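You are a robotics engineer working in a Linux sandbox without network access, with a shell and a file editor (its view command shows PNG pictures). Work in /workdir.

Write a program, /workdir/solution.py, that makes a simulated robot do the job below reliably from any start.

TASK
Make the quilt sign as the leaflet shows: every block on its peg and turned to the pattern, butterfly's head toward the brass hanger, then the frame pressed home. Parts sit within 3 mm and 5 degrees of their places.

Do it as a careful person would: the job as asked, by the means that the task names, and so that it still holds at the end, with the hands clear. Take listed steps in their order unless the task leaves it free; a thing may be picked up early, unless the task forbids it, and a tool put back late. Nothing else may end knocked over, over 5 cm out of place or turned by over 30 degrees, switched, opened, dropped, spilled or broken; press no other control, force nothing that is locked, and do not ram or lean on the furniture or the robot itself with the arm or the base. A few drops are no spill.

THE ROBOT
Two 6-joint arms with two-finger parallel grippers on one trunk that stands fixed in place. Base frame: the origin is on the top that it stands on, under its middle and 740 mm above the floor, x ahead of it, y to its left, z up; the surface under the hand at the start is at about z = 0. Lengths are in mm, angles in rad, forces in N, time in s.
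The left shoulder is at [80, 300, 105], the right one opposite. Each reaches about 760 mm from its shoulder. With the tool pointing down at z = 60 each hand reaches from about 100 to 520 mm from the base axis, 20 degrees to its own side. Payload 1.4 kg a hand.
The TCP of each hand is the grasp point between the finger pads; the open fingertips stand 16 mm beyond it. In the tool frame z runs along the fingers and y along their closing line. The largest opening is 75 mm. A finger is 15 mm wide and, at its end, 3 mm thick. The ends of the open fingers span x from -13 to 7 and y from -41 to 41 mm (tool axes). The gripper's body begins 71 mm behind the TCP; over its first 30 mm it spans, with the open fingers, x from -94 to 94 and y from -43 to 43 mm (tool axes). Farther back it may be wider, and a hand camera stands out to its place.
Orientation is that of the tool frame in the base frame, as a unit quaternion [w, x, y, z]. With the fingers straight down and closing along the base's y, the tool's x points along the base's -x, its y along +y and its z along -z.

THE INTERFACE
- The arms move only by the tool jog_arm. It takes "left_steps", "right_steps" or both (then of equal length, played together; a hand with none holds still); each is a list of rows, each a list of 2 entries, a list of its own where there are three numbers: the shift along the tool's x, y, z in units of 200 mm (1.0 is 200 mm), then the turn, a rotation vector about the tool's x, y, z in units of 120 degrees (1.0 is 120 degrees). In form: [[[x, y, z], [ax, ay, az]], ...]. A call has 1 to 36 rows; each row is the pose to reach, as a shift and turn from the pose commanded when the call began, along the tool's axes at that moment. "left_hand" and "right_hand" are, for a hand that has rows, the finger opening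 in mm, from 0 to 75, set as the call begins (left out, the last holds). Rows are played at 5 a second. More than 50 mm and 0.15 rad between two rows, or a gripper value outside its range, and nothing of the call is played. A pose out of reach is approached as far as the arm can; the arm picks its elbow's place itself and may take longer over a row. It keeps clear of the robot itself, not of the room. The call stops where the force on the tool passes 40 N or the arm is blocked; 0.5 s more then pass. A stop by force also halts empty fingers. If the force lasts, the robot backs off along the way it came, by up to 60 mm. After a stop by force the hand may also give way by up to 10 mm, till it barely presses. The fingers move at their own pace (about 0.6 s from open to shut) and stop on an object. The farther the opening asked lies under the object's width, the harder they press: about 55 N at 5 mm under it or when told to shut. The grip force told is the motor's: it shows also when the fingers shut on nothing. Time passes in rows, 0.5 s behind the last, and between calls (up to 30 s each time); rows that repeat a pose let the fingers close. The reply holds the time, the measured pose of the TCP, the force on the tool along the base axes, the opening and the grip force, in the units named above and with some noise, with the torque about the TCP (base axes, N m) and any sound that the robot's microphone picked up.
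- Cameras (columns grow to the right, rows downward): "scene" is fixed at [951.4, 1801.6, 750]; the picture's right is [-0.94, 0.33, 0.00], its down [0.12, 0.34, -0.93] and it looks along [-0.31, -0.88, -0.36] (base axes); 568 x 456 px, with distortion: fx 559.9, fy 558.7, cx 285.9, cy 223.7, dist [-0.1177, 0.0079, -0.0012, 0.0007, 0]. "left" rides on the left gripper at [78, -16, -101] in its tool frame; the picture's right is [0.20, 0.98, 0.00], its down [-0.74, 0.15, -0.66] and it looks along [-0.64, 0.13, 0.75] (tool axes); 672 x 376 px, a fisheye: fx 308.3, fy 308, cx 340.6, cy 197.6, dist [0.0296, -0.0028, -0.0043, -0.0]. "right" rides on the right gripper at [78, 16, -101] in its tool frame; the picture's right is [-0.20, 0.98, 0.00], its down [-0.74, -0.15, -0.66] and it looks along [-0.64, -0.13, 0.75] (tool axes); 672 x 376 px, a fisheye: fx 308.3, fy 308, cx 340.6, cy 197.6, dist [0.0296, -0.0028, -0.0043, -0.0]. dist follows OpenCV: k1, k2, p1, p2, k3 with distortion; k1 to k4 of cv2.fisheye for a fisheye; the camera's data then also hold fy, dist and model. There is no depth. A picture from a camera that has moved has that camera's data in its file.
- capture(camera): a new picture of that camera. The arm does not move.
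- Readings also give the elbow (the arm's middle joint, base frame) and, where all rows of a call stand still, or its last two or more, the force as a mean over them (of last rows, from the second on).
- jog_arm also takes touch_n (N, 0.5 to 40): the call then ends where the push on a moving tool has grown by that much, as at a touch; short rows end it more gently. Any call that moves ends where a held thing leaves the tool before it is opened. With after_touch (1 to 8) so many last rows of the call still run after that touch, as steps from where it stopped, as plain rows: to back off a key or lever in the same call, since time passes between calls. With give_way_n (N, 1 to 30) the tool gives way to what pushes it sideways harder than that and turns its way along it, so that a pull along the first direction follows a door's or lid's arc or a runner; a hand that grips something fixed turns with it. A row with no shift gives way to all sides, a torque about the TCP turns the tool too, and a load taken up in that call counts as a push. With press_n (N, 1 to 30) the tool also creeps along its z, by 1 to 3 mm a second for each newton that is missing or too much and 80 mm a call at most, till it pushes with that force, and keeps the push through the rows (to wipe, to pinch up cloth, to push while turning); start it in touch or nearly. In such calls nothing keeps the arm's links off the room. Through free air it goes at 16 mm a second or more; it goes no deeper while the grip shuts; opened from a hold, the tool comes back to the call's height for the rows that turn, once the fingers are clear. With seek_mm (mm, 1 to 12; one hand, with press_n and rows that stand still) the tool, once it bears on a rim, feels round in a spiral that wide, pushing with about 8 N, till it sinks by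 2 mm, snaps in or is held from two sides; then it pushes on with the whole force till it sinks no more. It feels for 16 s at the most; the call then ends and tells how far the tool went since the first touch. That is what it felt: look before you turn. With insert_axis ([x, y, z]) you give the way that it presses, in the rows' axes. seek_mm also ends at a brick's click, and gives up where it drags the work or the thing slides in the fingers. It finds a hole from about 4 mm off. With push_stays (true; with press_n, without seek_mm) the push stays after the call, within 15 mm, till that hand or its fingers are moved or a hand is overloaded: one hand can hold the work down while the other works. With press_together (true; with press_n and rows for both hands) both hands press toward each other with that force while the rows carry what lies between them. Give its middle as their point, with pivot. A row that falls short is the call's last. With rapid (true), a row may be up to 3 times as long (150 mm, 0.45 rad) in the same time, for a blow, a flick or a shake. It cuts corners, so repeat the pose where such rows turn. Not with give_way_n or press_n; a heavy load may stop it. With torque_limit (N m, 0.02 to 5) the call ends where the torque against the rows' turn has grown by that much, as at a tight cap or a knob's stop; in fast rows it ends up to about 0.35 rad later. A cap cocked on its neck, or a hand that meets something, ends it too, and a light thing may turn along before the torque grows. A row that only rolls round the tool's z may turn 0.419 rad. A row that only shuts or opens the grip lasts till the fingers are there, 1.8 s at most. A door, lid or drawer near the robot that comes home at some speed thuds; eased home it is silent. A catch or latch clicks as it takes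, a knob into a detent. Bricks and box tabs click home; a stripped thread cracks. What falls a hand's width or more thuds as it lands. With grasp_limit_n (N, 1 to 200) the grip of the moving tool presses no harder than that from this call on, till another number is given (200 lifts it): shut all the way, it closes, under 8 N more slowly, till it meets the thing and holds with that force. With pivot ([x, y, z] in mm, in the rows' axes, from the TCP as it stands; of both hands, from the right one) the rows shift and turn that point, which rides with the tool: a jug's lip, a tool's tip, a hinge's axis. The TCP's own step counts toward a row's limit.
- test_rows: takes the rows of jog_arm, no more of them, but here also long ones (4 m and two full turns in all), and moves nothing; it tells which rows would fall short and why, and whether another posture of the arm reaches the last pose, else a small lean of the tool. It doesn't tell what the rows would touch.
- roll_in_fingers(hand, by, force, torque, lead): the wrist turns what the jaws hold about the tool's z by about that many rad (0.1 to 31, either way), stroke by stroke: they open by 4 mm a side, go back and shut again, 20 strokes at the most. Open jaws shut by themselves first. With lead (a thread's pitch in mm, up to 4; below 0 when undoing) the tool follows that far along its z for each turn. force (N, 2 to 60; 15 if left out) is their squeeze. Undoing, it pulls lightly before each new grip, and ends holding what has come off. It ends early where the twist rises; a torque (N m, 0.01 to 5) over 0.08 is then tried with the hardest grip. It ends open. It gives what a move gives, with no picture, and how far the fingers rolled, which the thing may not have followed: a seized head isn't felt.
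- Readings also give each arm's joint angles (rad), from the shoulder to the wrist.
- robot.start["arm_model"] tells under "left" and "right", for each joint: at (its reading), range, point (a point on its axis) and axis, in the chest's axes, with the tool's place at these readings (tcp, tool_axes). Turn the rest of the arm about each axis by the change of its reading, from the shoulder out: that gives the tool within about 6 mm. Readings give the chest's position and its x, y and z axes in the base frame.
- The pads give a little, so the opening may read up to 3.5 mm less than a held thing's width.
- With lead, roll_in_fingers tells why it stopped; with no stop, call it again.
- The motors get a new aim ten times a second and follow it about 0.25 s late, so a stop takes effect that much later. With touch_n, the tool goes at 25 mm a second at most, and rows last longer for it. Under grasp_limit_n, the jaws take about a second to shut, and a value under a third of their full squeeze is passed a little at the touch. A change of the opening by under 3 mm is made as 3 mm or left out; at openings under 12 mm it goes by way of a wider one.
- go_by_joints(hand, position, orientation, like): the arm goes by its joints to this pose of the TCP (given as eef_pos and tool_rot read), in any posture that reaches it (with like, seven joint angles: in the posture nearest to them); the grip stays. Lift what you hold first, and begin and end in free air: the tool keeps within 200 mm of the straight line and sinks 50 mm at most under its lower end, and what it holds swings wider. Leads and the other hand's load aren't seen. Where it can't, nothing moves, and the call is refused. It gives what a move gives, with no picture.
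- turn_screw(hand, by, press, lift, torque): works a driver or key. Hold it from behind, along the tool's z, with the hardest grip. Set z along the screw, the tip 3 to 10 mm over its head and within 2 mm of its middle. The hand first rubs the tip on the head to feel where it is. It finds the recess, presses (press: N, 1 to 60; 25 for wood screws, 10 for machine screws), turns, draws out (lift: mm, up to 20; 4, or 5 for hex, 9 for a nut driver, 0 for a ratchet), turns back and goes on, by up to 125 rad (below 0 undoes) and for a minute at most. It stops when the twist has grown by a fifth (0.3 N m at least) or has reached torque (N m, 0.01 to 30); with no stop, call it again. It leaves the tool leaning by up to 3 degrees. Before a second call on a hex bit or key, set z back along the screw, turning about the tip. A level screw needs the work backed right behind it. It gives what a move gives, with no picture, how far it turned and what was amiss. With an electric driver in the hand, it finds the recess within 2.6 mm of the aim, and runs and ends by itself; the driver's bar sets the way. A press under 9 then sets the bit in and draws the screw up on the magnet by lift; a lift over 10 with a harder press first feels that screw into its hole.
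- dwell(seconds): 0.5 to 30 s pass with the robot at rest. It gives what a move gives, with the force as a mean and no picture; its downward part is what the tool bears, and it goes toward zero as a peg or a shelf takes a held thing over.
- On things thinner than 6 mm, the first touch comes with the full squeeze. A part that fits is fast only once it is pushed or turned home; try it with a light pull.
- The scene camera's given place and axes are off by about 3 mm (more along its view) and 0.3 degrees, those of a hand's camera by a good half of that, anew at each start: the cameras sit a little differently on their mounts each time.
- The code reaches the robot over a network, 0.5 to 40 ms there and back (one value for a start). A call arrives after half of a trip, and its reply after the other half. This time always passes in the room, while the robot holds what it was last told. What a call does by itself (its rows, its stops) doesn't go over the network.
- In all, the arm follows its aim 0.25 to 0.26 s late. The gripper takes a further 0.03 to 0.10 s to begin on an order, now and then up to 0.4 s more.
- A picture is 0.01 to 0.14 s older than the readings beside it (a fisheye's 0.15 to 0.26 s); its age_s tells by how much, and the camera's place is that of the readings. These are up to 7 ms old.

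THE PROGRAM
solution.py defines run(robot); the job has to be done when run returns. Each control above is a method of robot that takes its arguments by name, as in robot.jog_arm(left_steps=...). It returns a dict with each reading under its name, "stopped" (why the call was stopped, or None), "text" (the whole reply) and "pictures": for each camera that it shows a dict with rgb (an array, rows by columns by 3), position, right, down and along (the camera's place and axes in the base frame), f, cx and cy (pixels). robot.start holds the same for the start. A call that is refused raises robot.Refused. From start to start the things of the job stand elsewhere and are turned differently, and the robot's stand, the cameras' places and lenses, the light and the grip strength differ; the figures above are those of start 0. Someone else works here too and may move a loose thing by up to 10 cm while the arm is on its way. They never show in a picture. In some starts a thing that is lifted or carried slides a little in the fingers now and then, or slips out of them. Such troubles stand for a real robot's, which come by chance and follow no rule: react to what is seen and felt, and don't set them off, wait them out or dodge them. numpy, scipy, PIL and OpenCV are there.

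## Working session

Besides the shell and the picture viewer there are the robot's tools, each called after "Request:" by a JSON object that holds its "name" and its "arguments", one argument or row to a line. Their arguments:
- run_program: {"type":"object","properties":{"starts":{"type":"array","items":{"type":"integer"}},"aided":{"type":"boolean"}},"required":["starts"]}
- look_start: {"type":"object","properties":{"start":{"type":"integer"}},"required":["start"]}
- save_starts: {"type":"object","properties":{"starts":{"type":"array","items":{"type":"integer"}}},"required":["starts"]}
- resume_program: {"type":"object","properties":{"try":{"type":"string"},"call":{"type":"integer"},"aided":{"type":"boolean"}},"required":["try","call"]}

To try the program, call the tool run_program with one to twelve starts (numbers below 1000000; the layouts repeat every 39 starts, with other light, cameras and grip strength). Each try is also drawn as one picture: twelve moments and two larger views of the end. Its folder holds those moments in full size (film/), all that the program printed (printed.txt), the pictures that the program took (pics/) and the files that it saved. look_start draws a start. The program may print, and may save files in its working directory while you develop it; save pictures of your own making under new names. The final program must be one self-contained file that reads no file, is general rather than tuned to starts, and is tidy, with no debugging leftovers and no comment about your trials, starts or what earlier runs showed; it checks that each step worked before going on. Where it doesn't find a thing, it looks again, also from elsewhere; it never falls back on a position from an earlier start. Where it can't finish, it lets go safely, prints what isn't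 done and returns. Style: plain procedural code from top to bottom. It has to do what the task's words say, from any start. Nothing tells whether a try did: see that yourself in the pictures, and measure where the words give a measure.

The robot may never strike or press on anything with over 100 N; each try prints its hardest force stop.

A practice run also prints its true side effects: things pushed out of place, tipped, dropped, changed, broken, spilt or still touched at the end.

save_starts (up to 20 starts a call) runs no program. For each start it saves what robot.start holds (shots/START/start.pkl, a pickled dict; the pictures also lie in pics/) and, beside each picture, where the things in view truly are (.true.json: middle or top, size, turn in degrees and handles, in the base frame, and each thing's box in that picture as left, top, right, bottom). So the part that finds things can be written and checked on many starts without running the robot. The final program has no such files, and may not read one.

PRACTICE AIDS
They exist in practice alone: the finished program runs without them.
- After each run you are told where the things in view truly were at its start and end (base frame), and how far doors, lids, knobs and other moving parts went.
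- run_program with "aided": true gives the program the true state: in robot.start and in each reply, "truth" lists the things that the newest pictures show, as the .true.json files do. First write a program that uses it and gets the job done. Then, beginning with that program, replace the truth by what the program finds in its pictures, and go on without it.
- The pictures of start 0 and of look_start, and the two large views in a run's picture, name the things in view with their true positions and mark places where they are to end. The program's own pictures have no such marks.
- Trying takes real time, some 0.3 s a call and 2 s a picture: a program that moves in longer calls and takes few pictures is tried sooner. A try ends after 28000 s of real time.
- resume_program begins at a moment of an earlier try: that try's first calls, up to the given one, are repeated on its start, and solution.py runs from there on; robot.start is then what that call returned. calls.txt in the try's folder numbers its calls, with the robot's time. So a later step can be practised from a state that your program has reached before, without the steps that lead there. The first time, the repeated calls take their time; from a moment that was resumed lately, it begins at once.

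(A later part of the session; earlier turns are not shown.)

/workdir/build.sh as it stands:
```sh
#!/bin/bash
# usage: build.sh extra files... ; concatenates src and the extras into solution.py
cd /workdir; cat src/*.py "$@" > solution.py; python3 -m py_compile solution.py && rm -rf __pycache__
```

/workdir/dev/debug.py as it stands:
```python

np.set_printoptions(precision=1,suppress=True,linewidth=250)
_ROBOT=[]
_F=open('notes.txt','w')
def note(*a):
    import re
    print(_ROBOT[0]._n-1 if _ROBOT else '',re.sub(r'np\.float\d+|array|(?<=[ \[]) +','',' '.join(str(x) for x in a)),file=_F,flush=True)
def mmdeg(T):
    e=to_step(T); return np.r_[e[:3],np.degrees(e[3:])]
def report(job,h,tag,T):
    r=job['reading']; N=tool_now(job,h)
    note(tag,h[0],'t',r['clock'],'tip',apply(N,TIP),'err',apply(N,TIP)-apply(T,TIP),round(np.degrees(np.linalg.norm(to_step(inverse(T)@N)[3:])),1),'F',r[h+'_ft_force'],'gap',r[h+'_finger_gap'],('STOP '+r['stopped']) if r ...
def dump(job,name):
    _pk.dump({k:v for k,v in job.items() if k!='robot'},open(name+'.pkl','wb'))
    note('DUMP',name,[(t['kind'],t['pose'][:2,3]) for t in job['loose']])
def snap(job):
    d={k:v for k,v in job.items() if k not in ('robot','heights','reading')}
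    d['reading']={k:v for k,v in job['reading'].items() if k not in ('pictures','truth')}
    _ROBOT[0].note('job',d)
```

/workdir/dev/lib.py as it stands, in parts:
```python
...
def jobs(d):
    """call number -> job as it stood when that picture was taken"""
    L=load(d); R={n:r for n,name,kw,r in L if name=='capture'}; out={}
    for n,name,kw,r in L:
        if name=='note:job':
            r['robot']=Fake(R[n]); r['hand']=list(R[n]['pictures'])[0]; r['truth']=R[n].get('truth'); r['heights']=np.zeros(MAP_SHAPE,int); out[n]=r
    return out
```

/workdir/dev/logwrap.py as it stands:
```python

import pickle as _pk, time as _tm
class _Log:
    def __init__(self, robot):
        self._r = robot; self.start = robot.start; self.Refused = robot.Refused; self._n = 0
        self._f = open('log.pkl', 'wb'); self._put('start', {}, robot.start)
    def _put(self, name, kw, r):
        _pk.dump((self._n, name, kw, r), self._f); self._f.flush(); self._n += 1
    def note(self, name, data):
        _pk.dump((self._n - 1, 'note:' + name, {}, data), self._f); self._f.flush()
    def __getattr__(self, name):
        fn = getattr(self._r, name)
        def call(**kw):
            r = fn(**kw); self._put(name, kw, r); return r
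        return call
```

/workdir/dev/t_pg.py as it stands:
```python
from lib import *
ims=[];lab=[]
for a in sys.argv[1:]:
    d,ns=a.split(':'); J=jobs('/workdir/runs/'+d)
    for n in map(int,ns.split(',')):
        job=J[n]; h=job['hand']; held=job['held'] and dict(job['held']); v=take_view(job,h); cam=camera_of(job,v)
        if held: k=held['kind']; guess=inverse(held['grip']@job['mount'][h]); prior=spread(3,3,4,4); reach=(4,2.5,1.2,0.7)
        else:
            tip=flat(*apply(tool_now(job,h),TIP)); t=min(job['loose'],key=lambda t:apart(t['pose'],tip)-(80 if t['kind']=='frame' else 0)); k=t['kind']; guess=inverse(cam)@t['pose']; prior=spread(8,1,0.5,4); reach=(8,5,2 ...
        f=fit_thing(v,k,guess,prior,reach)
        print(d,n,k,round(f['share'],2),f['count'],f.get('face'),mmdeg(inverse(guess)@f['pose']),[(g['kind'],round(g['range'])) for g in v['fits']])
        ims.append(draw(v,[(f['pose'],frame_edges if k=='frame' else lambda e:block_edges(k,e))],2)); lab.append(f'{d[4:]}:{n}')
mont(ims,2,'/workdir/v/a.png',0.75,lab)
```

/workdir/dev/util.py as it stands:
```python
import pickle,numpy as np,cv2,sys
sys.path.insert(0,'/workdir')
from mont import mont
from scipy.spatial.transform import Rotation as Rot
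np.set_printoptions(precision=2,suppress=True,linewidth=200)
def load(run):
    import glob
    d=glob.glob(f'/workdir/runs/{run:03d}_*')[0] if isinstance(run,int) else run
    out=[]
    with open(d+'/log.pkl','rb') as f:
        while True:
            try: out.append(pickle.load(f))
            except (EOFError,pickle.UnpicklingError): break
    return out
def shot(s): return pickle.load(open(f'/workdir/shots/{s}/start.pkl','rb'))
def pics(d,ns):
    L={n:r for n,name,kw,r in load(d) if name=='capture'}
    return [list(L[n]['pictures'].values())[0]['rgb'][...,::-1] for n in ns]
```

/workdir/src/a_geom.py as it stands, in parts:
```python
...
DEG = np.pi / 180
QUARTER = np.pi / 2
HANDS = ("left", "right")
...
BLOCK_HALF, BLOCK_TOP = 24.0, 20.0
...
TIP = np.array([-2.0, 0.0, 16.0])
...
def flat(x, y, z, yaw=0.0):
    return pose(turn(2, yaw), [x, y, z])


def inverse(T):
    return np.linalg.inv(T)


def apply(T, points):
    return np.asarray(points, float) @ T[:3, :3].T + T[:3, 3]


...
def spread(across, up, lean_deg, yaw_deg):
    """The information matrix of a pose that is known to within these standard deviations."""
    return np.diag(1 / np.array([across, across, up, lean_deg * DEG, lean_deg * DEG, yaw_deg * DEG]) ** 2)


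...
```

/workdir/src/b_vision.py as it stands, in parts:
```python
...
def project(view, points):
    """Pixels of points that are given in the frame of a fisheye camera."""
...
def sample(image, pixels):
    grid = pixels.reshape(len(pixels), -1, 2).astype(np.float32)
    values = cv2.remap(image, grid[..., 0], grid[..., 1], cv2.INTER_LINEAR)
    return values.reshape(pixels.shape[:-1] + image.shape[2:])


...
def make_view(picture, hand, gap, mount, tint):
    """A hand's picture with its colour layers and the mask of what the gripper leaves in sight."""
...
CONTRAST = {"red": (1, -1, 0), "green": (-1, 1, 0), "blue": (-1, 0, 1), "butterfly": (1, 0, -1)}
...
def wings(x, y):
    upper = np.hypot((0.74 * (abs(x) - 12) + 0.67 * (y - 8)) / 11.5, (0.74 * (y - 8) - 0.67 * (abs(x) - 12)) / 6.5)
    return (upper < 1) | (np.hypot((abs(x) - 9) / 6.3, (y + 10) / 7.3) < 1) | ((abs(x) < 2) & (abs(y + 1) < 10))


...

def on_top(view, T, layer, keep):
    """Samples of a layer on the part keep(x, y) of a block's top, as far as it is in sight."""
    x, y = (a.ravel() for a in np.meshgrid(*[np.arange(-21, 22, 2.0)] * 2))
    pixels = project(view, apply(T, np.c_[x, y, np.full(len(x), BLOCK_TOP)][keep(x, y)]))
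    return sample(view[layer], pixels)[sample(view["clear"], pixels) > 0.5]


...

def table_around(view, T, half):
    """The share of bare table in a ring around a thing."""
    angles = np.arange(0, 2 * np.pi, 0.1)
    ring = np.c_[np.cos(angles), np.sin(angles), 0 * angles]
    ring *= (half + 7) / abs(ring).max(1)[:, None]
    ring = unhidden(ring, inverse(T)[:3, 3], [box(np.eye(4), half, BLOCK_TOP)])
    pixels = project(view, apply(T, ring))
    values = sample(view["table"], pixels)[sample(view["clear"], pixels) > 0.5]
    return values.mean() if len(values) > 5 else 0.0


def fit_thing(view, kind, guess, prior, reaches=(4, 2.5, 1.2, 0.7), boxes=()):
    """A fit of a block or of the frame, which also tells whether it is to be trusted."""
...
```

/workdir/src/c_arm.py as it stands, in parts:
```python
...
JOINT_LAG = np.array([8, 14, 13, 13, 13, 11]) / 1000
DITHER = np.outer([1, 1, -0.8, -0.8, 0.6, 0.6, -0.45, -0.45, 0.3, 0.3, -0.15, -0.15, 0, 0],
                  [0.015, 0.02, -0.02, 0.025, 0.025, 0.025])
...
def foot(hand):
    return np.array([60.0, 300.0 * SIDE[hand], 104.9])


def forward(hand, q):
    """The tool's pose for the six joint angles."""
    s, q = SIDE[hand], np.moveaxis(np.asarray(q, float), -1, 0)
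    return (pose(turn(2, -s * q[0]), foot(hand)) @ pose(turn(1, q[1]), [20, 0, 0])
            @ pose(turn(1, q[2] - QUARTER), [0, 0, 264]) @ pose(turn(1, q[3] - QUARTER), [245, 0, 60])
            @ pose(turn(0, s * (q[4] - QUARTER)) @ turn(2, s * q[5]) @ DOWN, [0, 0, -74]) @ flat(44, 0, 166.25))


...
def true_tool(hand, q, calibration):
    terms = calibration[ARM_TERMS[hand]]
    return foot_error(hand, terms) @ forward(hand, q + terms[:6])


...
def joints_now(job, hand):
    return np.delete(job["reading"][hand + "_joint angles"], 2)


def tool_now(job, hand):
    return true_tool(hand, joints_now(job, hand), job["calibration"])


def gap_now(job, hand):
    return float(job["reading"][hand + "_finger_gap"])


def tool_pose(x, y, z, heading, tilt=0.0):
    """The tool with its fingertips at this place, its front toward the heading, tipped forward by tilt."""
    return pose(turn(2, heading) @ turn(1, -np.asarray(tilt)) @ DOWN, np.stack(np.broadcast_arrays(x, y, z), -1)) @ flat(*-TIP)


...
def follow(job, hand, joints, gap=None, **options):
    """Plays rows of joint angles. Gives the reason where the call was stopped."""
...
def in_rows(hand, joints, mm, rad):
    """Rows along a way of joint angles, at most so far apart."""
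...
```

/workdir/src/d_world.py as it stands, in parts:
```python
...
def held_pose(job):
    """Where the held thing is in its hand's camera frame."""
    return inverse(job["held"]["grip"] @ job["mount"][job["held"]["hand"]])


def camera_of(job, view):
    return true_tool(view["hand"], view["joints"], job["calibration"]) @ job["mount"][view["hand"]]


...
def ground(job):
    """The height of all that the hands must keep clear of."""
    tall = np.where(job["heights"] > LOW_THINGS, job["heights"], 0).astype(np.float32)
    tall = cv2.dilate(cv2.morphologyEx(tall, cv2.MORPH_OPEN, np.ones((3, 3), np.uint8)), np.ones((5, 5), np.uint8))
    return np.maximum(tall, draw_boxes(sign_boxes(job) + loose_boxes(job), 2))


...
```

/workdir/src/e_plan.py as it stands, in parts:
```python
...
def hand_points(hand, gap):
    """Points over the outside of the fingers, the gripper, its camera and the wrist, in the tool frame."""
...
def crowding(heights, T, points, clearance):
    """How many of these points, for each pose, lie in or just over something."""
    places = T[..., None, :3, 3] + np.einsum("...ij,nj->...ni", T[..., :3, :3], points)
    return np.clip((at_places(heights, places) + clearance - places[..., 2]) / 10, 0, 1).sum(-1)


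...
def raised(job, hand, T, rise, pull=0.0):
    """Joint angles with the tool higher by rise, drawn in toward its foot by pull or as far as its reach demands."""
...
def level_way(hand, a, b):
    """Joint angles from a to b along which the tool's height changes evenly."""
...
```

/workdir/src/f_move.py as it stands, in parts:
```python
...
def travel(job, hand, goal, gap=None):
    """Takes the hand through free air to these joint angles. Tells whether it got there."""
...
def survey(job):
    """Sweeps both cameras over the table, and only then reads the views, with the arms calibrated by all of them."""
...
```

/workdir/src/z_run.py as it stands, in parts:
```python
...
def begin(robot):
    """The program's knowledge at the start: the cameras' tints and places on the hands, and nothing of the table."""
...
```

```bash
cd /workdir/dev && cat > sag2.py <<'E'
from lib import *
D=pickle.load(open('/tmp/sag.pkl','rb'))
S=[r for R in D.values() for r in R if r['shake'] and r['load']<2 and apply(forward(r['h'],r['q']),TIP)[2]>(10,55,65)[r['load']]]
for r in S:
    a,b=apply(forward(r['h'],r['q']),TIP),apply(forward(r['h'],r['cmd']),TIP); u=b[:2]-foot(r['h'])[:2]; u/=np.linalg.norm(u)
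    r['e']=np.array([(a-b)[:2]@u,np.cross(u,(a-b)[:2]),(a-b)[2]]); r['dz']=b[2]-apply(forward(r['h'],r['q0']),TIP)[2]
for ld in (0,1):
  for lo,hi in ((0.4,0.55),(0.55,0.7),(0.7,0.9),(0.9,1.2),(1.2,1.6),(1.6,2.0),(2.0,3)):
    for name,f in (('down',lambda r:r['dz']<-8),('same',lambda r:abs(r['dz'])<=8),('up',lambda r:r['dz']>8)):
        P=[r for r in S if r['load']==ld and lo<=r['cmd'][2]<hi and f(r)]
        if len(P)<2: continue
        E=np.array([r['q']-r['cmd'] for r in P])*1000; e=np.array([r['e'] for r in P])
        print(ld,lo,name,len(P),'q',E.mean(0)[1:4].round(0),E.std(0)[1:4].round(0),'tip',e.mean(0).round(1),e.std(0).round(1))
E
python3 sag2.py 2>/dev/null
```

```text
0 0.55 down 4 q [ 5.  5. -3.] [ 4. 22. 11.] tip [-0.9 -0.2 -3.7] [1.8 1.1 3.7]
0 0.55 up 2 q [ 5.  7. -6.] [1. 6. 4.] tip [-0.3 -0.4 -4.1] [0.1 0.  1.1]
0 0.7 down 29 q [ 2.  3. -1.] [5. 9. 6.] tip [-0.6 -0.2 -2.2] [1.1 0.7 2.8]
0 0.7 same 18 q [ 0.  3. -1.] [ 4. 10.  6.] tip [-0.4 -0.3 -1. ] [1.2 0.8 3.2]
0 0.7 up 11 q [-0. 13. -4.] [3. 7. 5.] tip [-2.  -0.4 -4.2] [1.2 0.8 3.3]
0 0.9 down 36 q [ 1.  4. -1.] [3. 6. 4.] tip [-0.8 -0.  -1.6] [1.  0.6 1.9]
0 0.9 same 26 q [1. 3. 0.] [3. 5. 3.] tip [-0.9 -0.3 -1.1] [1.  0.6 1.5]
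0 0.9 up 5 q [ 6.  5. -2.] [2. 5. 4.] tip [-1.2  0.4 -3.8] [0.5 0.6 0.6]
0 1.2 down 33 q [ 2.  3. -2.] [2. 4. 3.] tip [-0.5 -0.  -1.6] [0.9 0.7 0.9]
0 1.2 same 15 q [ 3.  3. -0.] [2. 5. 3.] tip [-1.1 -0.2 -1.5] [1.1 0.4 1.2]
0 1.6 down 46 q [-0.  2. -0.] [6. 5. 7.] tip [-0.7 -0.3 -0.4] [1.  0.5 2.5]
0 1.6 same 11 q [ 1.  2. -2.] [2. 2. 4.] tip [-0.1 -0.2 -0.8] [1.1 0.6 0.9]
0 2.0 down 20 q [ 1.  2. -0.] [6. 5. 8.] tip [-0.6  0.  -0.4] [0.8 0.6 2.2]
0 2.0 same 2 q [ 2. -1. -1.] [3. 1. 3.] tip [ 0.3 -0.2 -0.3] [0.7 0.2 0.6]
1 0.7 down 3 q [-0.  9. -7.] [1. 6. 4.] tip [-0.3  0.4 -2.4] [0.5 0.2 1.1]
1 0.7 same 15 q [ 2.  7. -4.] [4. 6. 4.] tip [-0.8  0.2 -2.9] [0.6 0.6 2. ]
1 0.7 up 2 q [ 2. 10. -5.] [1. 5. 1.] tip [-1.   0.8 -3.5] [1.4 0.2 1.7]
1 0.9 down 4 q [ 2.  2. -0.] [2. 3. 2.] tip [-0.6  0.3 -1.8] [1.4 0.2 1.4]
1 0.9 same 15 q [ 5.  2. -0.] [3. 8. 6.] tip [-0.7 -0.3 -2.7] [0.8 0.7 1.7]
1 1.2 down 5 q [ 4.  3. -2.] [3. 6. 5.] tip [-0.4  0.1 -2.1] [0.8 0.7 0.5]
1 1.2 same 34 q [ 3.  3. -2.] [2. 4. 3.] tip [-0.4  0.  -1.7] [0.8 0.5 1. ]
1 1.6 down 22 q [ 0.  2. -0.] [3. 2. 3.] tip [-0.4 -0.1 -0.4] [0.7 0.5 0.7]
1 1.6 same 95 q [ 1.  3. -1.] [2. 3. 3.] tip [-0.7 -0.  -1. ] [0.8 0.5 0.8]
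1 2.0 down 7 q [ 0.  2. -1.] [2. 1. 2.] tip [-0.4 -0.1 -0.6] [0.7 0.5 0.4]
1 2.0 same 29 q [ 1.  3. -1.] [2. 2. 3.] tip [-0.6  0.2 -0.8] [0.8 0.4 0.6]
```

```bash
cd /workdir/dev && cat > sag3.py <<'E'
from lib import *
D=pickle.load(open('/tmp/sag.pkl','rb'))
for d,R in D.items():
  for h in HANDS:
    S=[r for r in R if r['h']==h and not r['shake'] and r['load']<2 and len(r['Q'])>=5 and apply(forward(r['h'],r['q']),TIP)[2]>60 and np.allclose(r['Q'][-1],r['Q'][-3],atol=1e-4)]
    out=[]
    for j in range(6):
        line=''
        for lo,hi in ((0.4,0.8),(0.8,1.3),(1.3,3)):
            v={1:[],-1:[]}
            for r in S:
                if not lo<=r['cmd'][2]<hi: continue
                tr=np.r_[r['q0'][j],r['Q'][:,j]]; far=np.where(abs(tr-tr[-1])>0.045)[0]
                if len(far): v[int(np.sign(tr[-1]-tr[far[-1]]))].append(1000*(r['q'][j]-r['cmd'][j]))
            line+=' | '+' '.join(f"{np.mean(v[s]):5.0f}({len(v[s]):2d})" if v[s] else '    -    ' for s in (1,-1))
        if j in (1,2,3): print(d[4:],h[0],j,line)
E
python3 sag3.py 2>/dev/null
```

```text
start0 l 1  |    -2( 1)     -     |   -11( 5)     -     |   -11( 3)    12(26)
start0 l 2  |     -       -31( 1) |     -         5( 8) |    -6(16)    11(40)
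start0 l 3  |    10( 1)     -     |    -6( 7)   -16( 1) |   -11(40)    10(15)
start0 r 1  |     -         -     |     -         -     |   -14( 3)    13( 6)
start0 r 2  |     -         -     |   -21( 1)     8( 2) |   -11( 5)    12( 5)
start0 r 3  |     -         -     |    -9( 2)    19( 1) |    -7( 4)     1( 4)
start1 l 1  |   -13( 2)     -     |   -12( 3)     -     |    -7( 5)    11(15)
start1 l 2  |     -         5( 5) |     -        12( 4) |    -5(13)    13(18)
start1 l 3  |    -4( 4)    -6( 1) |   -10( 4)     -     |   -10(20)    -2(11)
start1 r 1  |   -11( 1)     -     |   -18( 6)    17( 3) |    -9( 2)     9( 4)
start1 r 2  |     -         9( 1) |    -6( 3)    17(15) |    -8( 3)     8( 4)
start1 r 3  |     -         -     |   -14(17)    11( 1) |   -10( 5)    10( 2)
start4 l 1  |     -         -     |   -20( 2)    17( 1) |     -         9( 5)
start4 l 2  |     -         -     |     -        10( 5) |    -7( 5)     1( 1)
start4 l 3  |     -         -     |    -8( 4)     -     |    -9( 3)    11( 3)
start4 r 1  |   -56( 1)     -     |    -3( 3)     -     |   -11( 7)    11( 8)
start4 r 2  |     -        24(15) |     -        -4( 4) |    -4( 7)    12(17)
start4 r 3  |   -15(13)   -39( 1) |    -7( 2)     -     |   -11(19)     3( 5)
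start7 l 1  |    -8( 5)     -     |   -22( 3)     -     |    -8( 5)    12(18)
start7 l 2  |     -         0( 8) |     1( 1)    24( 7) |    -6(16)    11(22)
start7 l 3  |    -3( 7)    -0( 1) |   -16( 7)     -     |    -9(23)     7(15)
start7 r 1  |     -         -     |   -23( 1)     -     |   -13( 2)     6( 3)
start7 r 2  |     -         -     |     -        32( 1) |    13( 3)    15( 2)
start7 r 3  |     -         -     |   -20( 1)     -     |   -11( 3)     8( 2)
```

```bash
cd /workdir && cat > dev/x4.py <<'E'

def run(robot):
    robot=_Log(robot); _ROBOT.append(robot)
    job=begin(robot); survey(job); hand='right'
    A=DITHER
    seq=lambda v,s:np.outer(np.repeat(v,2),np.array([0.015,0.02*s,-0.02*s,0.025,0.025,0.025]))
    fine=[1,-0.88,0.76,-0.64,0.52,-0.4,0.28,-0.15,0]
    V={'A':A,'B':seq([1,-.8,.6,-.45,.3,-.15,0],1.6),'C':seq(fine,1.6),'D':seq(fine,1.6)*[1,1,-1,1,1,1],'E':seq(fine,2.0)}
    H=ground(job); rng=np.random.default_rng(0)
    for r in (520,480,400):
        best=None
        for az in np.arange(-60,50,5)*DEG:
            T=tool_pose(60+r*np.cos(az),-300+r*np.sin(az),70,az,15*DEG)
            c=crowding(H,T,hand_points(hand,75),25)+abs(az)*0.01
            if best is None or c<best[0]: best=(c,T)
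        T=best[1]; q=raised(job,hand,T,0); note('POSE',r,best[0],q*100); travel(job,hand,q)
        for name,Dq in V.items():
            E=[]
            for k in range(5):
                off=raised(job,hand,T,30,20) if k%2==0 else q+rng.choice([-1,1],6)*0.025
                follow(job,hand,np.vstack([in_rows(hand,[job['command'][hand],off],12,0.1),[off]]))
                lead=JOINT_LAG*np.clip((q-joints_now(job,hand))/0.02,-1,1)
                follow(job,hand,np.vstack([in_rows(hand,level_way(hand,job['command'][hand],q),12,0.1)+lead,q+Dq]))
                E.append(np.r_[1000*(joints_now(job,hand)-q),(tool_now(job,hand)-true_tool(hand,q,job['calibration']))[2,3]])
            E=np.array(E); note('RES',r,name,E.mean(0),E.std(0),E[:,6])
E
./build.sh dev/logwrap.py dev/debug.py dev/x4.py
```

```text
(no output)
```

Request:
{"name": "run_program", "arguments": {
  "starts": [0],
  "aided": true
}}

```text
start 0: the program crashed; ended at 111 s after 52 calls; force stops 0; side effects: none; picture: runs/014_start0/film.png
truly, at the start (base frame, mm): blue quilt block middle [269.0, 356.0, 10.0], turned -164.0 degrees; red quilt block middle [396.0, 350.0, 10.0], turned 106.0 degrees; green quilt block middle [601.0, 285.0, 10.0], turned -148.0 degrees; red quilt block middle [85.0, 94.0, 10.0], turned -2.0 degrees; butterfly block middle [455.0, 459.0, 10.0], turned 55.0 degrees; red quilt block middle [364.0, -226.0, 10.0], turned 65.0 degrees; green quilt block middle [174.0, -35.0, 10.0], turned -100.0 degrees; red quilt block middle [475.0, 305.0, 10.0], turned -60.0 degrees; blue quilt block middle [430.0, 192.0, 10.0], turned 26.0 degrees; quilt sign frame middle [472.0, -86.0, 17.0], turned -142.0 degrees; red enamel paint can middle [304.0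, -346.0, 37.0], turned -136.0 degrees; quilt sign board middle [298.0, 127.0, 14.0], turned -135.0 degrees; blue enamel paint can middle [223.0, -400.0, 37.0], turned -148.0 degrees; green enamel paint can middle [173.0, -484.0, 37.0], turned -119.0 degrees; daisy spinner leaflet middle [743.0, -319.0, 133.0], turned 45.0 degrees; quilt sign leaflet middle [792.0, 160.0, 133.0], turned -140.0 degrees
truly, at the end (base frame, mm): blue quilt block middle [269.0, 356.0, 10.0], turned -164.0 degrees; red quilt block middle [396.0, 350.0, 10.0], turned 106.0 degrees; green quilt block middle [601.0, 285.0, 10.0], turned -148.0 degrees; red quilt block middle [85.0, 94.0, 10.0], turned -2.0 degrees; butterfly block middle [455.0, 459.0, 10.0], turned 55.0 degrees; red quilt block middle [364.0, -226.0, 10.0], turned 65.0 degrees; green quilt block middle [174.0, -35.0, 10.0], turned -100.0 degrees; red quilt block middle [475.0, 305.0, 10.0], turned -60.0 degrees; blue quilt block middle [430.0, 192.0, 10.0], turned 26.0 degrees; quilt sign frame middle [472.0, -86.0, 17.0], turned -142.0 degrees; daisy spinner leaflet middle [743.0, -319.0, 133.0], turned 45.0 degrees; red enamel paint can middle [304.0, -346.0, 37.0], turned -136.0 degrees; quilt sign board middle [298.0, 127.0, 14.0], turned -135.0 degrees; quilt sign leaflet middle [792.0, 160.0, 133.0], turned -140.0 degrees; blue enamel paint can middle [223.0, -400.0, 37.0], turned -148.0 degrees
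Traceback (most recent call last):
  File "solution.py", line 1557, in run
    follow(job,hand,np.vstack([in_rows(hand,level_way(hand,job['command'][hand],q),12,0.1)+lead,q+Dq]))
    ~~~~~~^^^^^^^^^^^^^^^^^^^^^^^^^^^^^^^^^^^^^^^^^^^^^^^^^^^^^^^^^^^^^^^^^^^^^^^^^^^^^^^^^^^^^^^^^^^^^
  File "solution.py", line 635, in follow
    job["reading"] = job["robot"].jog_arm(**options)
                     ~~~~~~~~~~~~~~~~~~~~^^^^^^^^^^^
  File "solution.py", line 1514, in call
    r = fn(**kw); self._put(name, kw, r); return r
Refused: row 6 steps farther than a row can; nothing moved
```

```bash
cd /workdir && grep -E "POSE|RES" runs/014_start0/notes.txt; sed -i "s/'D':seq(fine,1.6)\*\[1,1,-1,1,1,1\]/'D':seq(fine,1.6)*[1,1,-1,-1,1,1]/" dev/x4.py && ./build.sh dev/logwrap.py dev/debug.py dev/x4.py
```

```text
19 POSE 520 0.003490658503988659 [33.4 95.5 58.3 132. 151.5 -1.2]
30 RES 520 A [0.5 3.3 6.8 -3.5 1.7 0.9 -3.3] [2. 6.6 10.2 5.9 1.1 1.5 3.3] [-8.3 -1.4 -0.7 0.2 -6. ]
40 RES 520 B [-1.1 4.5 -3.2 2.3 -1.9 -1.9 -1.3] [1.1 9.7 15.3 9.2 1.5 1.5 4.1] [3.8 1.4 -6.7 -5.6 0.6]
50 RES 520 C [-0.3 2.1 1.8 0.7 0.1 0.1 -1.5] [1. 5.6 9.8 7.3 1.5 2. 2.3] [-2.1 1.9 -0.6 -5.3 -1.2]
```

Request:
{"name": "run_program", "arguments": {
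  "starts": [0],
  "aided": true
}}

```text
start 0: the program ran to its end; ended at 462 s after 173 calls; force stops 0; side effects: none; picture: runs/015_start0/film.png
truly, at the start (base frame, mm): blue quilt block middle [269.0, 356.0, 10.0], turned -164.0 degrees; red quilt block middle [396.0, 350.0, 10.0], turned 106.0 degrees; green quilt block middle [601.0, 285.0, 10.0], turned -148.0 degrees; red quilt block middle [85.0, 94.0, 10.0], turned -2.0 degrees; butterfly block middle [455.0, 459.0, 10.0], turned 55.0 degrees; red quilt block middle [364.0, -226.0, 10.0], turned 65.0 degrees; green quilt block middle [174.0, -35.0, 10.0], turned -100.0 degrees; red quilt block middle [475.0, 305.0, 10.0], turned -60.0 degrees; blue quilt block middle [430.0, 192.0, 10.0], turned 26.0 degrees; quilt sign frame middle [472.0, -86.0, 17.0], turned -142.0 degrees; red enamel paint can middle [304.0, -346.0, 37.0], turned -136.0 degrees; quilt sign board middle [298.0, 127.0, 14.0], turned -135.0 degrees; blue enamel paint can middle [223.0, -400.0, 37.0], turned -148.0 degrees; green enamel paint can middle [173.0, -484.0, 37.0], turned -119.0 degrees; daisy spinner leaflet middle [743.0, -319.0, 133.0], turned 45.0 degrees; quilt sign leaflet middle [792.0, 160.0, 133.0], turned -140.0 degrees
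truly, at the end (base frame, mm): blue quilt block middle [269.0, 356.0, 10.0], turned -164.0 degrees; red quilt block middle [396.0, 350.0, 10.0], turned 106.0 degrees; green quilt block middle [601.0, 285.0, 10.0], turned -148.0 degrees; red quilt block middle [85.0, 94.0, 10.0], turned -2.0 degrees; butterfly block middle [455.0, 459.0, 10.0], turned 55.0 degrees; red quilt block middle [375.0, -278.0, 10.0], turned 65.0 degrees; green quilt block middle [174.0, -35.0, 10.0], turned -100.0 degrees; red quilt block middle [475.0, 305.0, 10.0], turned -60.0 degrees; blue quilt block middle [430.0, 192.0, 10.0], turned 26.0 degrees; quilt sign frame middle [472.0, -86.0, 17.0], turned -142.0 degrees; red enamel paint can middle [304.0, -346.0, 37.0], turned -136.0 degrees; blue enamel paint can middle [223.0, -400.0, 37.0], turned -148.0 degrees; daisy spinner leaflet middle [743.0, -319.0, 133.0], turned 45.0 degrees; quilt sign board middle [298.0, 127.0, 14.0], turned -135.0 degrees; green enamel paint can middle [173.0, -484.0, 37.0], turned -119.0 degrees
```

```bash
cd /workdir && grep -E "POSE|RES" runs/015_start0/notes.txt
```

```text
19 POSE 520 0.003490658503988659 [33.4 95.7 58. 132.1 151.7 -1.1]
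31 RES 520 A [0.8 2.7 5.4 -0.4 -0.9 0.5 -2.7] [1.3 6.8 16.2 10.2 1. 1.9 1.8] [-3.8 -4.9 -3.2 -1.6 0.1]
41 RES 520 B [-1. 2.1 2.6 -1.4 0.3 0.1 -1.7] [1. 5.9 8.6 7.9 2.3 1. 2.5] [-1.2 2. -1.2 -5.9 -2.1]
51 RES 520 C [-0.2 -0.7 8.6 -2. -1.1 -0.3 -1.9] [1.3 10.2 6.6 6.2 1.7 2.9 4.4] [4.6 -7.2 1.5 -5.2 -3.1]
61 RES 520 D [-0.8 -0.1 -8.4 5.2 0.1 -0.7 2.1] [2.4 6.9 17.8 8.2 1.8 2.5 2.9] [-3. 4. 2.7 5.5 1.5]
71 RES 520 E [-1. 1.3 -0.6 1. -0.1 0.9 -0.5] [1. 5.2 9.4 5.2 2.1 0.8 1.4] [-1.7 -1.8 1.7 0.5 -1.1]
71 POSE 480 0.003490658503988659 [33.4 73.8 97.1 114.8 151.7 -1.2]
82 RES 480 A [0. 2.9 5.3 -2.4 0.6 0.5 -2.7] [1.3 3.2 3.3 3.1 1.2 1.8 1.1] [-2.9 -2.8 -1.2 -4.5 -2. ]
92 RES 480 B [-0.4 -1.5 10.1 -3.2 0.2 0.5 -2. ] [1.2 1.8 4.2 2. 1.8 1.8 1.7] [-4.7 -2.6 -2. -0.7 0.1]
102 RES 480 C [-0.4 2.7 -3.7 4.2 0.6 -0.1 -0.3] [1.2 2.4 2.9 2.9 1.2 2.3 1.1] [-1. -0.3 -0.1 -1.5 1.6]
112 RES 480 D [-0.4 -2.5 12.1 -2.8 -1.2 -0.5 -2.1] [1.2 4.5 5.4 1.7 1.5 1.3 2.1] [-4.5 -0.2 0.6 -4.3 -2. ]
122 RES 480 E [-1.2 4.3 -0.9 2.2 -2. 1.3 -1.7] [0.4 3.9 2.3 2. 1.5 1. 1.6] [-3.4 0.3 -3.7 -0.2 -1.5]
122 POSE 400 0.0017453292519943296 [15.6 38.1 152.5 95.3 151.8 -1.5]
133 RES 400 A [-1.4 0.6 1.2 1.8 -0.8 -0.2 -0.6] [0.5 1. 3.7 4.1 2.5 1.4 1.3] [0.9 -2.1 -1.6 -1. 0.9]
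143 RES 400 B [-1.2 -0.8 3.8 -1. -1.8 -1.2 -0.7] [0.4 1.9 3.1 1.6 1. 1.6 0.3] [-0.5 -0.5 -0.5 -1.1 -1. ]
153 RES 400 C [-0.2 -2.6 4.6 -0.2 -0.8 -0.2 -0.3] [1. 1.3 5.3 4.9 1.8 1.4 1.3] [0.2 1.9 -1. -1.1 -1.6]
163 RES 400 D [0. 0.4 2.8 -0.8 0.4 1.2 -0.9] [1.8 4.2 5.2 3.4 1.1 2.7 2.1] [-2.8 2.4 0.8 -2.6 -2.3]
173 RES 400 E [-0.6 -1. 6. -2.4 -1.2 -0.2 -1.2] [1.9 2.6 1.9 1.6 1.2 2.4 0.7] [-2.3 -0.4 -1.6 -1.1 -0.8]
```

```bash
cd /workdir/dev && grep -E "^(5[6-9]|6[0-3]) " ../runs/013_start0/notes.txt | cut -c1-150; grep -E "^(31[89]|32[0-6]) " ../runs/013_start4/notes.txt | cut -c1-150; grep -E "^(43[6-9]|44[0-3]) " ../runs/013_start7/notes.txt | cut -c1-150
```

```text
56  board left 0.94 190 True [-0.1 -0.7 1.1 -0.1 0.1 -0.1]
56  check (0, 1) [((0.99), 66, (1.0), ([-0. , 0.3, -0.6, 0.7, -0.5, 0.1])), ((0.83), 45, (1.0), ([0. , 0.5, 5.9, -3.4, 0.2, -0.1]))]
56 PLAN (1, 1) green left True 0.7 [172.9 -43.4] [286.7 67.3] 0.0
56  way cost 1.4
57 travel l t 108.9 tip [176.1 -42.3 75. ] err [3.2 1.1 4. ] 0.5 F [0.3, 0.5, 1.0] gap 71.9 
58  board left 0.99 155 True [3.3 1.1 -1.1 0.2 -0.5 -0. ]
59 move l t 113.6 tip [175.9 -37.5 32.6] err [0.3 0.7 -1.4] 0.2 F [0.8, -3.1, -0.3] gap 71.9 
60 move l t 117.3 tip [174.7 -38.6 12.9] err [-1. -0.4 -0.1] 0.2 F [-0.5, 1.1, 0.0] gap 71.9 
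61  board left 0.95 128 True [-0.2 0.4 0.6 0.1 -0.1 0. ]
62 fingers l t 118.9 tip [174.4 -38.6 12.8] err [0. 0. 0.] 0.0 F [-1.1, 2.3, 0.4] gap 71.9 
63 rise l t 121.2 tip [174.6 -38. 65.8] err [0.3 0.6 -7. ] 0.9 F [-0.2, 0.4, -1.6] gap 71.9 
318  board right 0.0 0 False [0. 0. 0. 0. 0. 0.]
319 move r t 712.1 tip [667.6 -317.7 25.4] err [-1.1 -0. -3.6] 0.5 F [4.3, -0.3, 0.8] gap 72.0 
320 move r t 715.6 tip [670.6 -318.3 33.8] err [1.9 -0.6 4.8] 0.5 F [2.3, 0.1, 0.9] gap 72.0 
321 move r t 719.2 tip [667.1 -317.8 19.6] err [-1.6 -0.2 -9.4] 0.8 F [5.4, 0.5, 0.3] gap 72.0 
322 move r t 722.9 tip [667.4 -318.1 7.4] err [-1.3 -0.4 -0.6] 0.1 F [-1.2, -0.7, 0.2] gap 72.0 
323  board right 0.0 0 False [0. 0. 0. -0. 0. 0.]
324 fingers r t 724.5 tip [667.3 -318.1 6.7] err [0. 0. 0.] 0.0 F [-0.2, -0.3, -0.6] gap 72.0 
325 rise r t 726.6 tip [667.4 -318. 63.9] err [0.1 0.1 -2.8] 0.1 F [-2.0, 0.6, -2.1] gap 72.0 
326  board right 0.0 0 False [-0. 0. -0. 0. -0. 0.]
326 PLAN (-1, -1) green right False 11.9 [668.7 -317.9] [475. -275.] 38.00000000000001
326  way cost 0.3
436  board left 1.0 12 False [0.5 -0.8 0.7 -0.2 -0.4 -0.1]
436  pregrasp [-0.9 -0.2 -1.6] [481.2 -43.5 1.3]
437 move l t 983.5 tip [411.7 1.3 21.7] err [-0.9 -0.4 2.4] 0.1 F [5.5, -5.8, 1.1] gap 43.9 
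438 move l t 987.1 tip [411.7 3.4 18.4] err [-1. 1.7 -0.9] 0.3 F [-2.2, 2.3, -1.0] gap 43.9 
439 move l t 990.6 tip [414.7 0.7 21.5] err [2.1 -1. 2.2] 0.7 F [-0.8, 1.6, -0.3] gap 43.9 
440  board left 0.96 11 False [0.2 -1.1 0.5 -0.1 -0.3 -0.1]
440  pregrasp [2. -1.4 2.6] [481.4 -43. 0.9]
441 fingers l t 992.3 tip [414.7 0.7 21.5] err [0. 0. 0.] 0.0 F [-0.1, 0.3, -0.9] gap 43.9 
442 rise l t 994.6 tip [408.1 7.3 74.5] err [-6.7 6.6 -7.1] 0.9 F [-0.3, 1.1, -1.9] gap 43.9 
443  board left 0.98 14 False [0.2 0. 0.7 0.1 -0.8 0. ]
443 PLAN frame left True 1.6 [481.6 -42.2] [357. 209.3] 0.0
443  way cost 4.0
```

```bash
cd /workdir/dev && python3 t_pg.py 013_start0:61,562,585,611 013_start4:323 013_start1:483
```

```text
013_start0 61 green 0.0 0 0.0 [0. 0. 0. 0. 0. 0.] []
013_start0 562 frame 0.76 85 None [-0.07  0.05  0.35 -0.1  -0.08  0.11] []
013_start0 585 frame 0.74 82 None [-0.27 -0.14  0.41 -0.33  0.13 -0.19] []
013_start0 611 frame 0.66 73 None [-1.17 -0.36  0.89 -0.39  0.02 -0.14] []
013_start4 323 green 0.9 60 0.0 [-0.57 -0.16  0.57 -0.06 -0.7   0.01] [('red', 89)]
013_start1 483 frame 0.75 94 None [-0.46 -0.47 -1.33 -0.15  0.32 -0.  ] []
```

View /workdir/v/a.png

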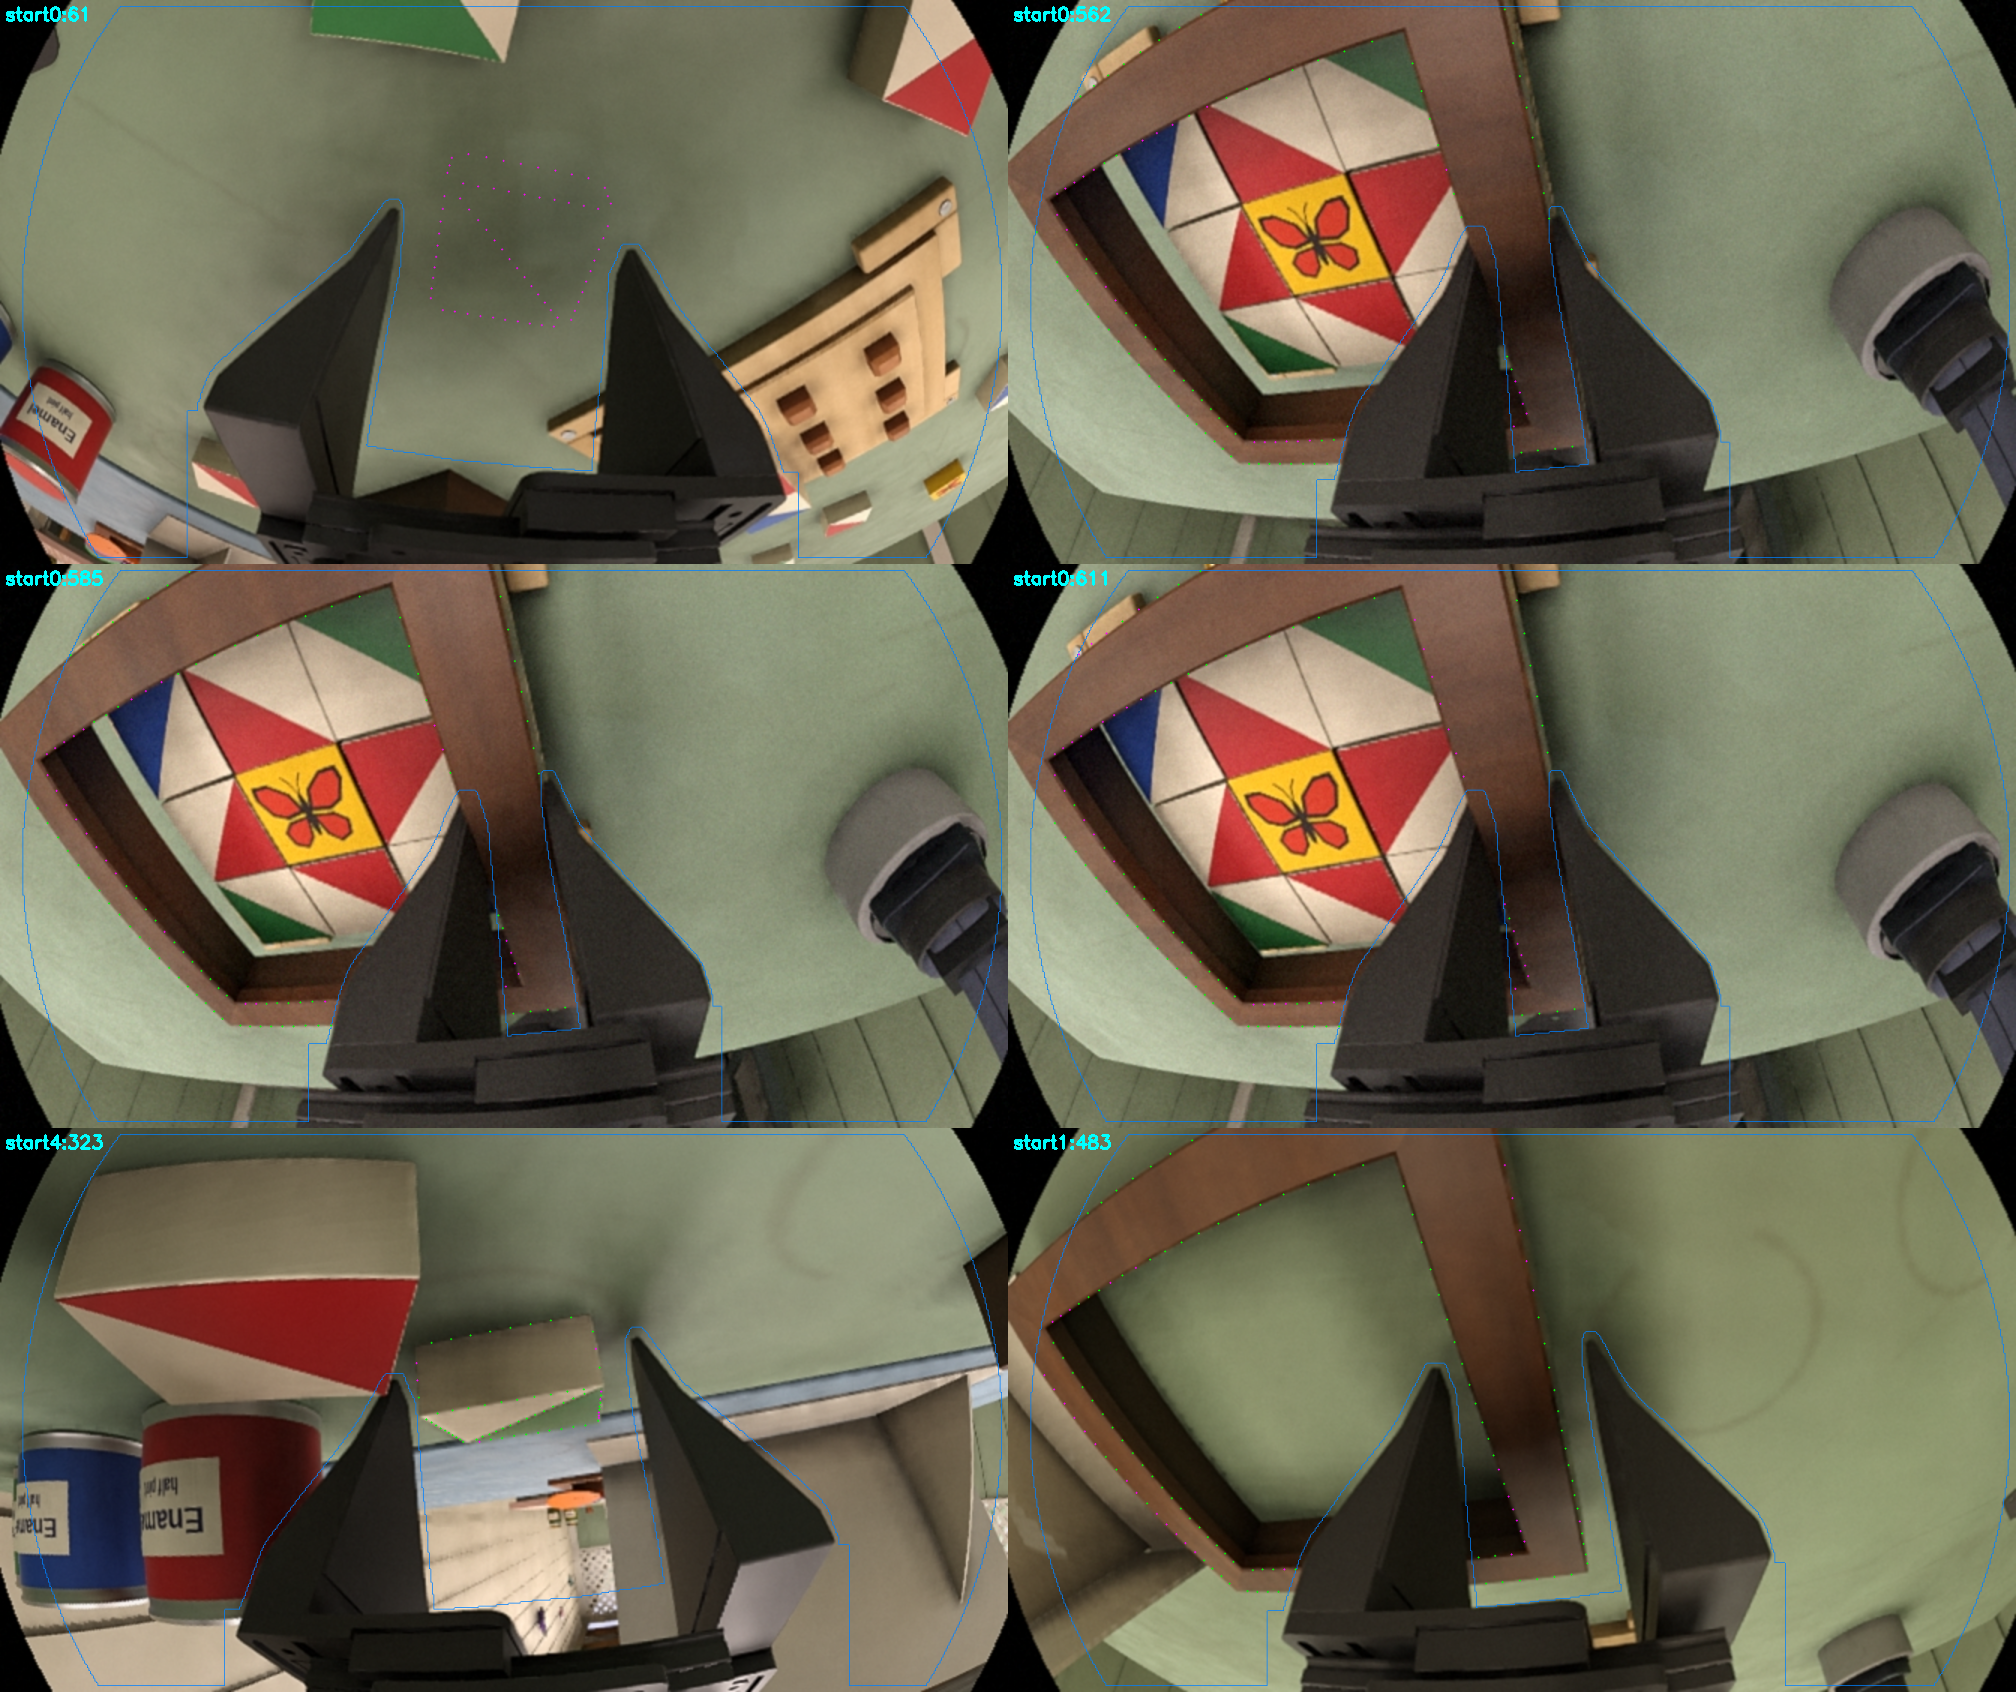

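```bash
cd /workdir && grep -h -o "'[^']*reach[^']*'" runs/*/notes.txt | sed 's/[0-9]\+/N/g' | sort | uniq -c | sort -rn | head; cd dev; cat > q1.py <<'E'
from lib import *
import glob
seen=set()
for d in sorted(glob.glob('/workdir/runs/0*')):
    try: L=load(d)
    except Exception: continue
    for n,name,kw,r in L:
        if name.startswith('note') or 'text' not in r: continue
        for l in r['text'].split('\n'):
            if l and not l.startswith(('clock','left_','right_','chest','right joints','left joints','taken','stops so far')):
                import re; k=re.sub(r'[-\d.]+','N',l)[:80]
                if k not in seen: seen.add(k); print(d[-11:],n,name,r.get('stopped'),'|',l[:400])
E
python3 q1.py
```

```text
/011_start0 36 jog_arm None | right hand out of reach, approached as far as the arm can: row 5 (row 5: the arm would meet the robot's body; short by 0.0 mm and 0.0 rad)
/012_start0 9 jog_arm None | heard: snap
/013_start1 501 jog_arm stopped in row 18 (right hand): the arm was blocked; the commanded pose is now the measured one | stopped in row 18 (right hand): the arm was blocked; the commanded pose is now the measured one
```

```bash
cd /workdir && cp -r src src_v13 && python3 - <<'E'
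import re
p='src/b_vision.py'; s=open(p).read()
old=s[s.index('def on_top('):s.index('def table_around(')]
new='''def paint_on_top(view, T, contrast, keep):
    """The colour contrast at points on the part keep(x, y) of a block's top, as far as it is in sight."""
    x, y = (a.ravel() for a in np.meshgrid(*[np.arange(-21, 22, 2.0)] * 2))
    pixels = project(view, apply(T, np.c_[x, y, np.full(len(x), BLOCK_TOP)][keep(x, y)]))
    return (np.log(sample(view["image"], pixels) + 8) @ contrast)[sample(view["clear"], pixels) > 0.5]


def face_score(view, T, kind):
    """From 0 to 1: how well the top of a block at this pose shows the kind's pattern, turned that way."""
    if kind == "butterfly":
        parts = (lambda x, y: wings(x, y) & ~(wings(x, -y) & wings(y, x) & wings(y, -x)),
                 lambda x, y: ~wings(x, y) & (wings(x, -y) | wings(y, x) | wings(y, -x)))
    else:
        parts = (lambda x, y: x + y > 5, lambda x, y: x + y < -5)
    painted, plain = (paint_on_top(view, T, CONTRAST["red" if kind == "butterfly" else kind], part) for part in parts)
    if min(len(painted), len(plain)) < 20 or painted.mean() - plain.mean() < 0.08:
        return 0.0
    middle = (painted.mean() + plain.mean()) / 2
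    return (painted > middle).mean() - (plain > middle).mean()


'''
s=s.replace(old,new)
open(p,'w').write(s)
E
cd dev && cat > t_face.py <<'E'
from lib import *
old={}
exec(open('/workdir/src_v13/a_geom.py').read()+open('/workdir/src_v13/b_vision.py').read(),old)
R=[]
for d in sys.argv[1:]:
    J=jobs('/workdir/runs/'+d)
    for n,job in list(J.items())[::2]:
        h=job['hand']; v=make_view(job['robot'].r['pictures'][h],h,gap_now(job,h),job['mount'][h],job['tint'][h]); v.update(hand=h,joints=joints_now(job,h)); cam=camera_of(job,v)
        c=[(t['kind'],inverse(cam)@t['pose']) for t in job['loose'] if t['kind']!='frame']
        if job['held'] and job['held']['kind']!='frame': c.append((job['held']['kind'],held_pose(job)))
        for k,g in c:
            if np.linalg.norm(g[:3,3])>330: continue
            f=fit_thing(v,k,g,spread(8,3,2,4),(8,5,2.5,1.2,0.7))
            if f['share']>0.7 and f['count']>=26:
                R.append((k,old['face_score'](v,f['pose'],k),f['face'],max(face_score(v,f['pose']@flat(0,0,0,q*QUARTER),k) for q in (1,2,3)),d,n))
for k in ('red','green','blue','butterfly'):
    A=np.array([r[1:4] for r in R if r[0]==k]); print(k,len(A)); 
    for j,nm in enumerate(('old','new','wrong')): print('  ',nm,np.percentile(A[:,j],[0,2,10,50,90,98,100]))
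print([r for r in R if r[2]<0.5])
E
python3 t_face.py 013_start0 013_start1 013_start4 013_start7
```

```text
red 236
   old [0.   0.73 0.97 1.   1.   1.   1.  ]
   new [0.   0.93 1.   1.   1.   1.   1.  ]
   wrong [0.   0.   0.   0.   0.11 0.37 0.43]
green 120
   old [0.   0.   0.99 1.   1.   1.   1.  ]
   new [0.98 1.   1.   1.   1.   1.   1.  ]
   wrong [0.   0.   0.   0.   0.51 0.54 0.55]
blue 81
   old [0. 0. 0. 1. 1. 1. 1.]
   new [0. 0. 0. 1. 1. 1. 1.]
   wrong [0.   0.   0.   0.   0.15 0.38 0.47]
butterfly 23
   old [0.   0.   0.21 0.65 0.7  0.72 0.73]
   new [0.   0.   0.57 0.63 0.66 0.74 0.75]
   wrong [0.   0.   0.   0.   0.   0.13 0.23]
[('red', 0.0, 0.0, np.float64(0.26168224299065423), '013_start0', 22), ('blue', 0.0, 0.0, 0.0, '013_start0', 321), ('blue', 0.0, 0.0, 0.0, '013_start0', 326), ('blue', 0.0, 0.0, 0.0, '013_start0', 330), ('blue', 0.0, 0.0, 0.0, '013_start0', 354), ('blue', 0.0, 0.0, 0.0, '013_start0', 358), ('blue', 0.0, 0.0, 0.0, '013_start0', 382), ('blue', 0.0, 0.0, 0.0, '013_start0', 411), ('blue', 0.0, 0.0, 0.0, '013_start0', 415), ('blue', 0.0, 0.0, 0.0, '013_start0', 420), ('blue', 0.0, 0.0, 0.0, '013_start0', 456), ('red', 0.0, 0.0, np.float64(0.3023255813953488), '013_start1', 22), ('blue', 0.0, 0.0, 0.0, '013_start1', 28), ('butterfly', 0.0, 0.0, 0.0, '013_start1', 39), ('blue', 0.0, 0.0, 0.0, '013_start1', 337), ('red', 0.0, 0.0, 0.0, '013_start4', 28), ('butterfly', 0.0, 0.0, 0.0, '013_start4', 57), ('red', 0.0, 0.0, 0.0, '013_start7', 29)]
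```

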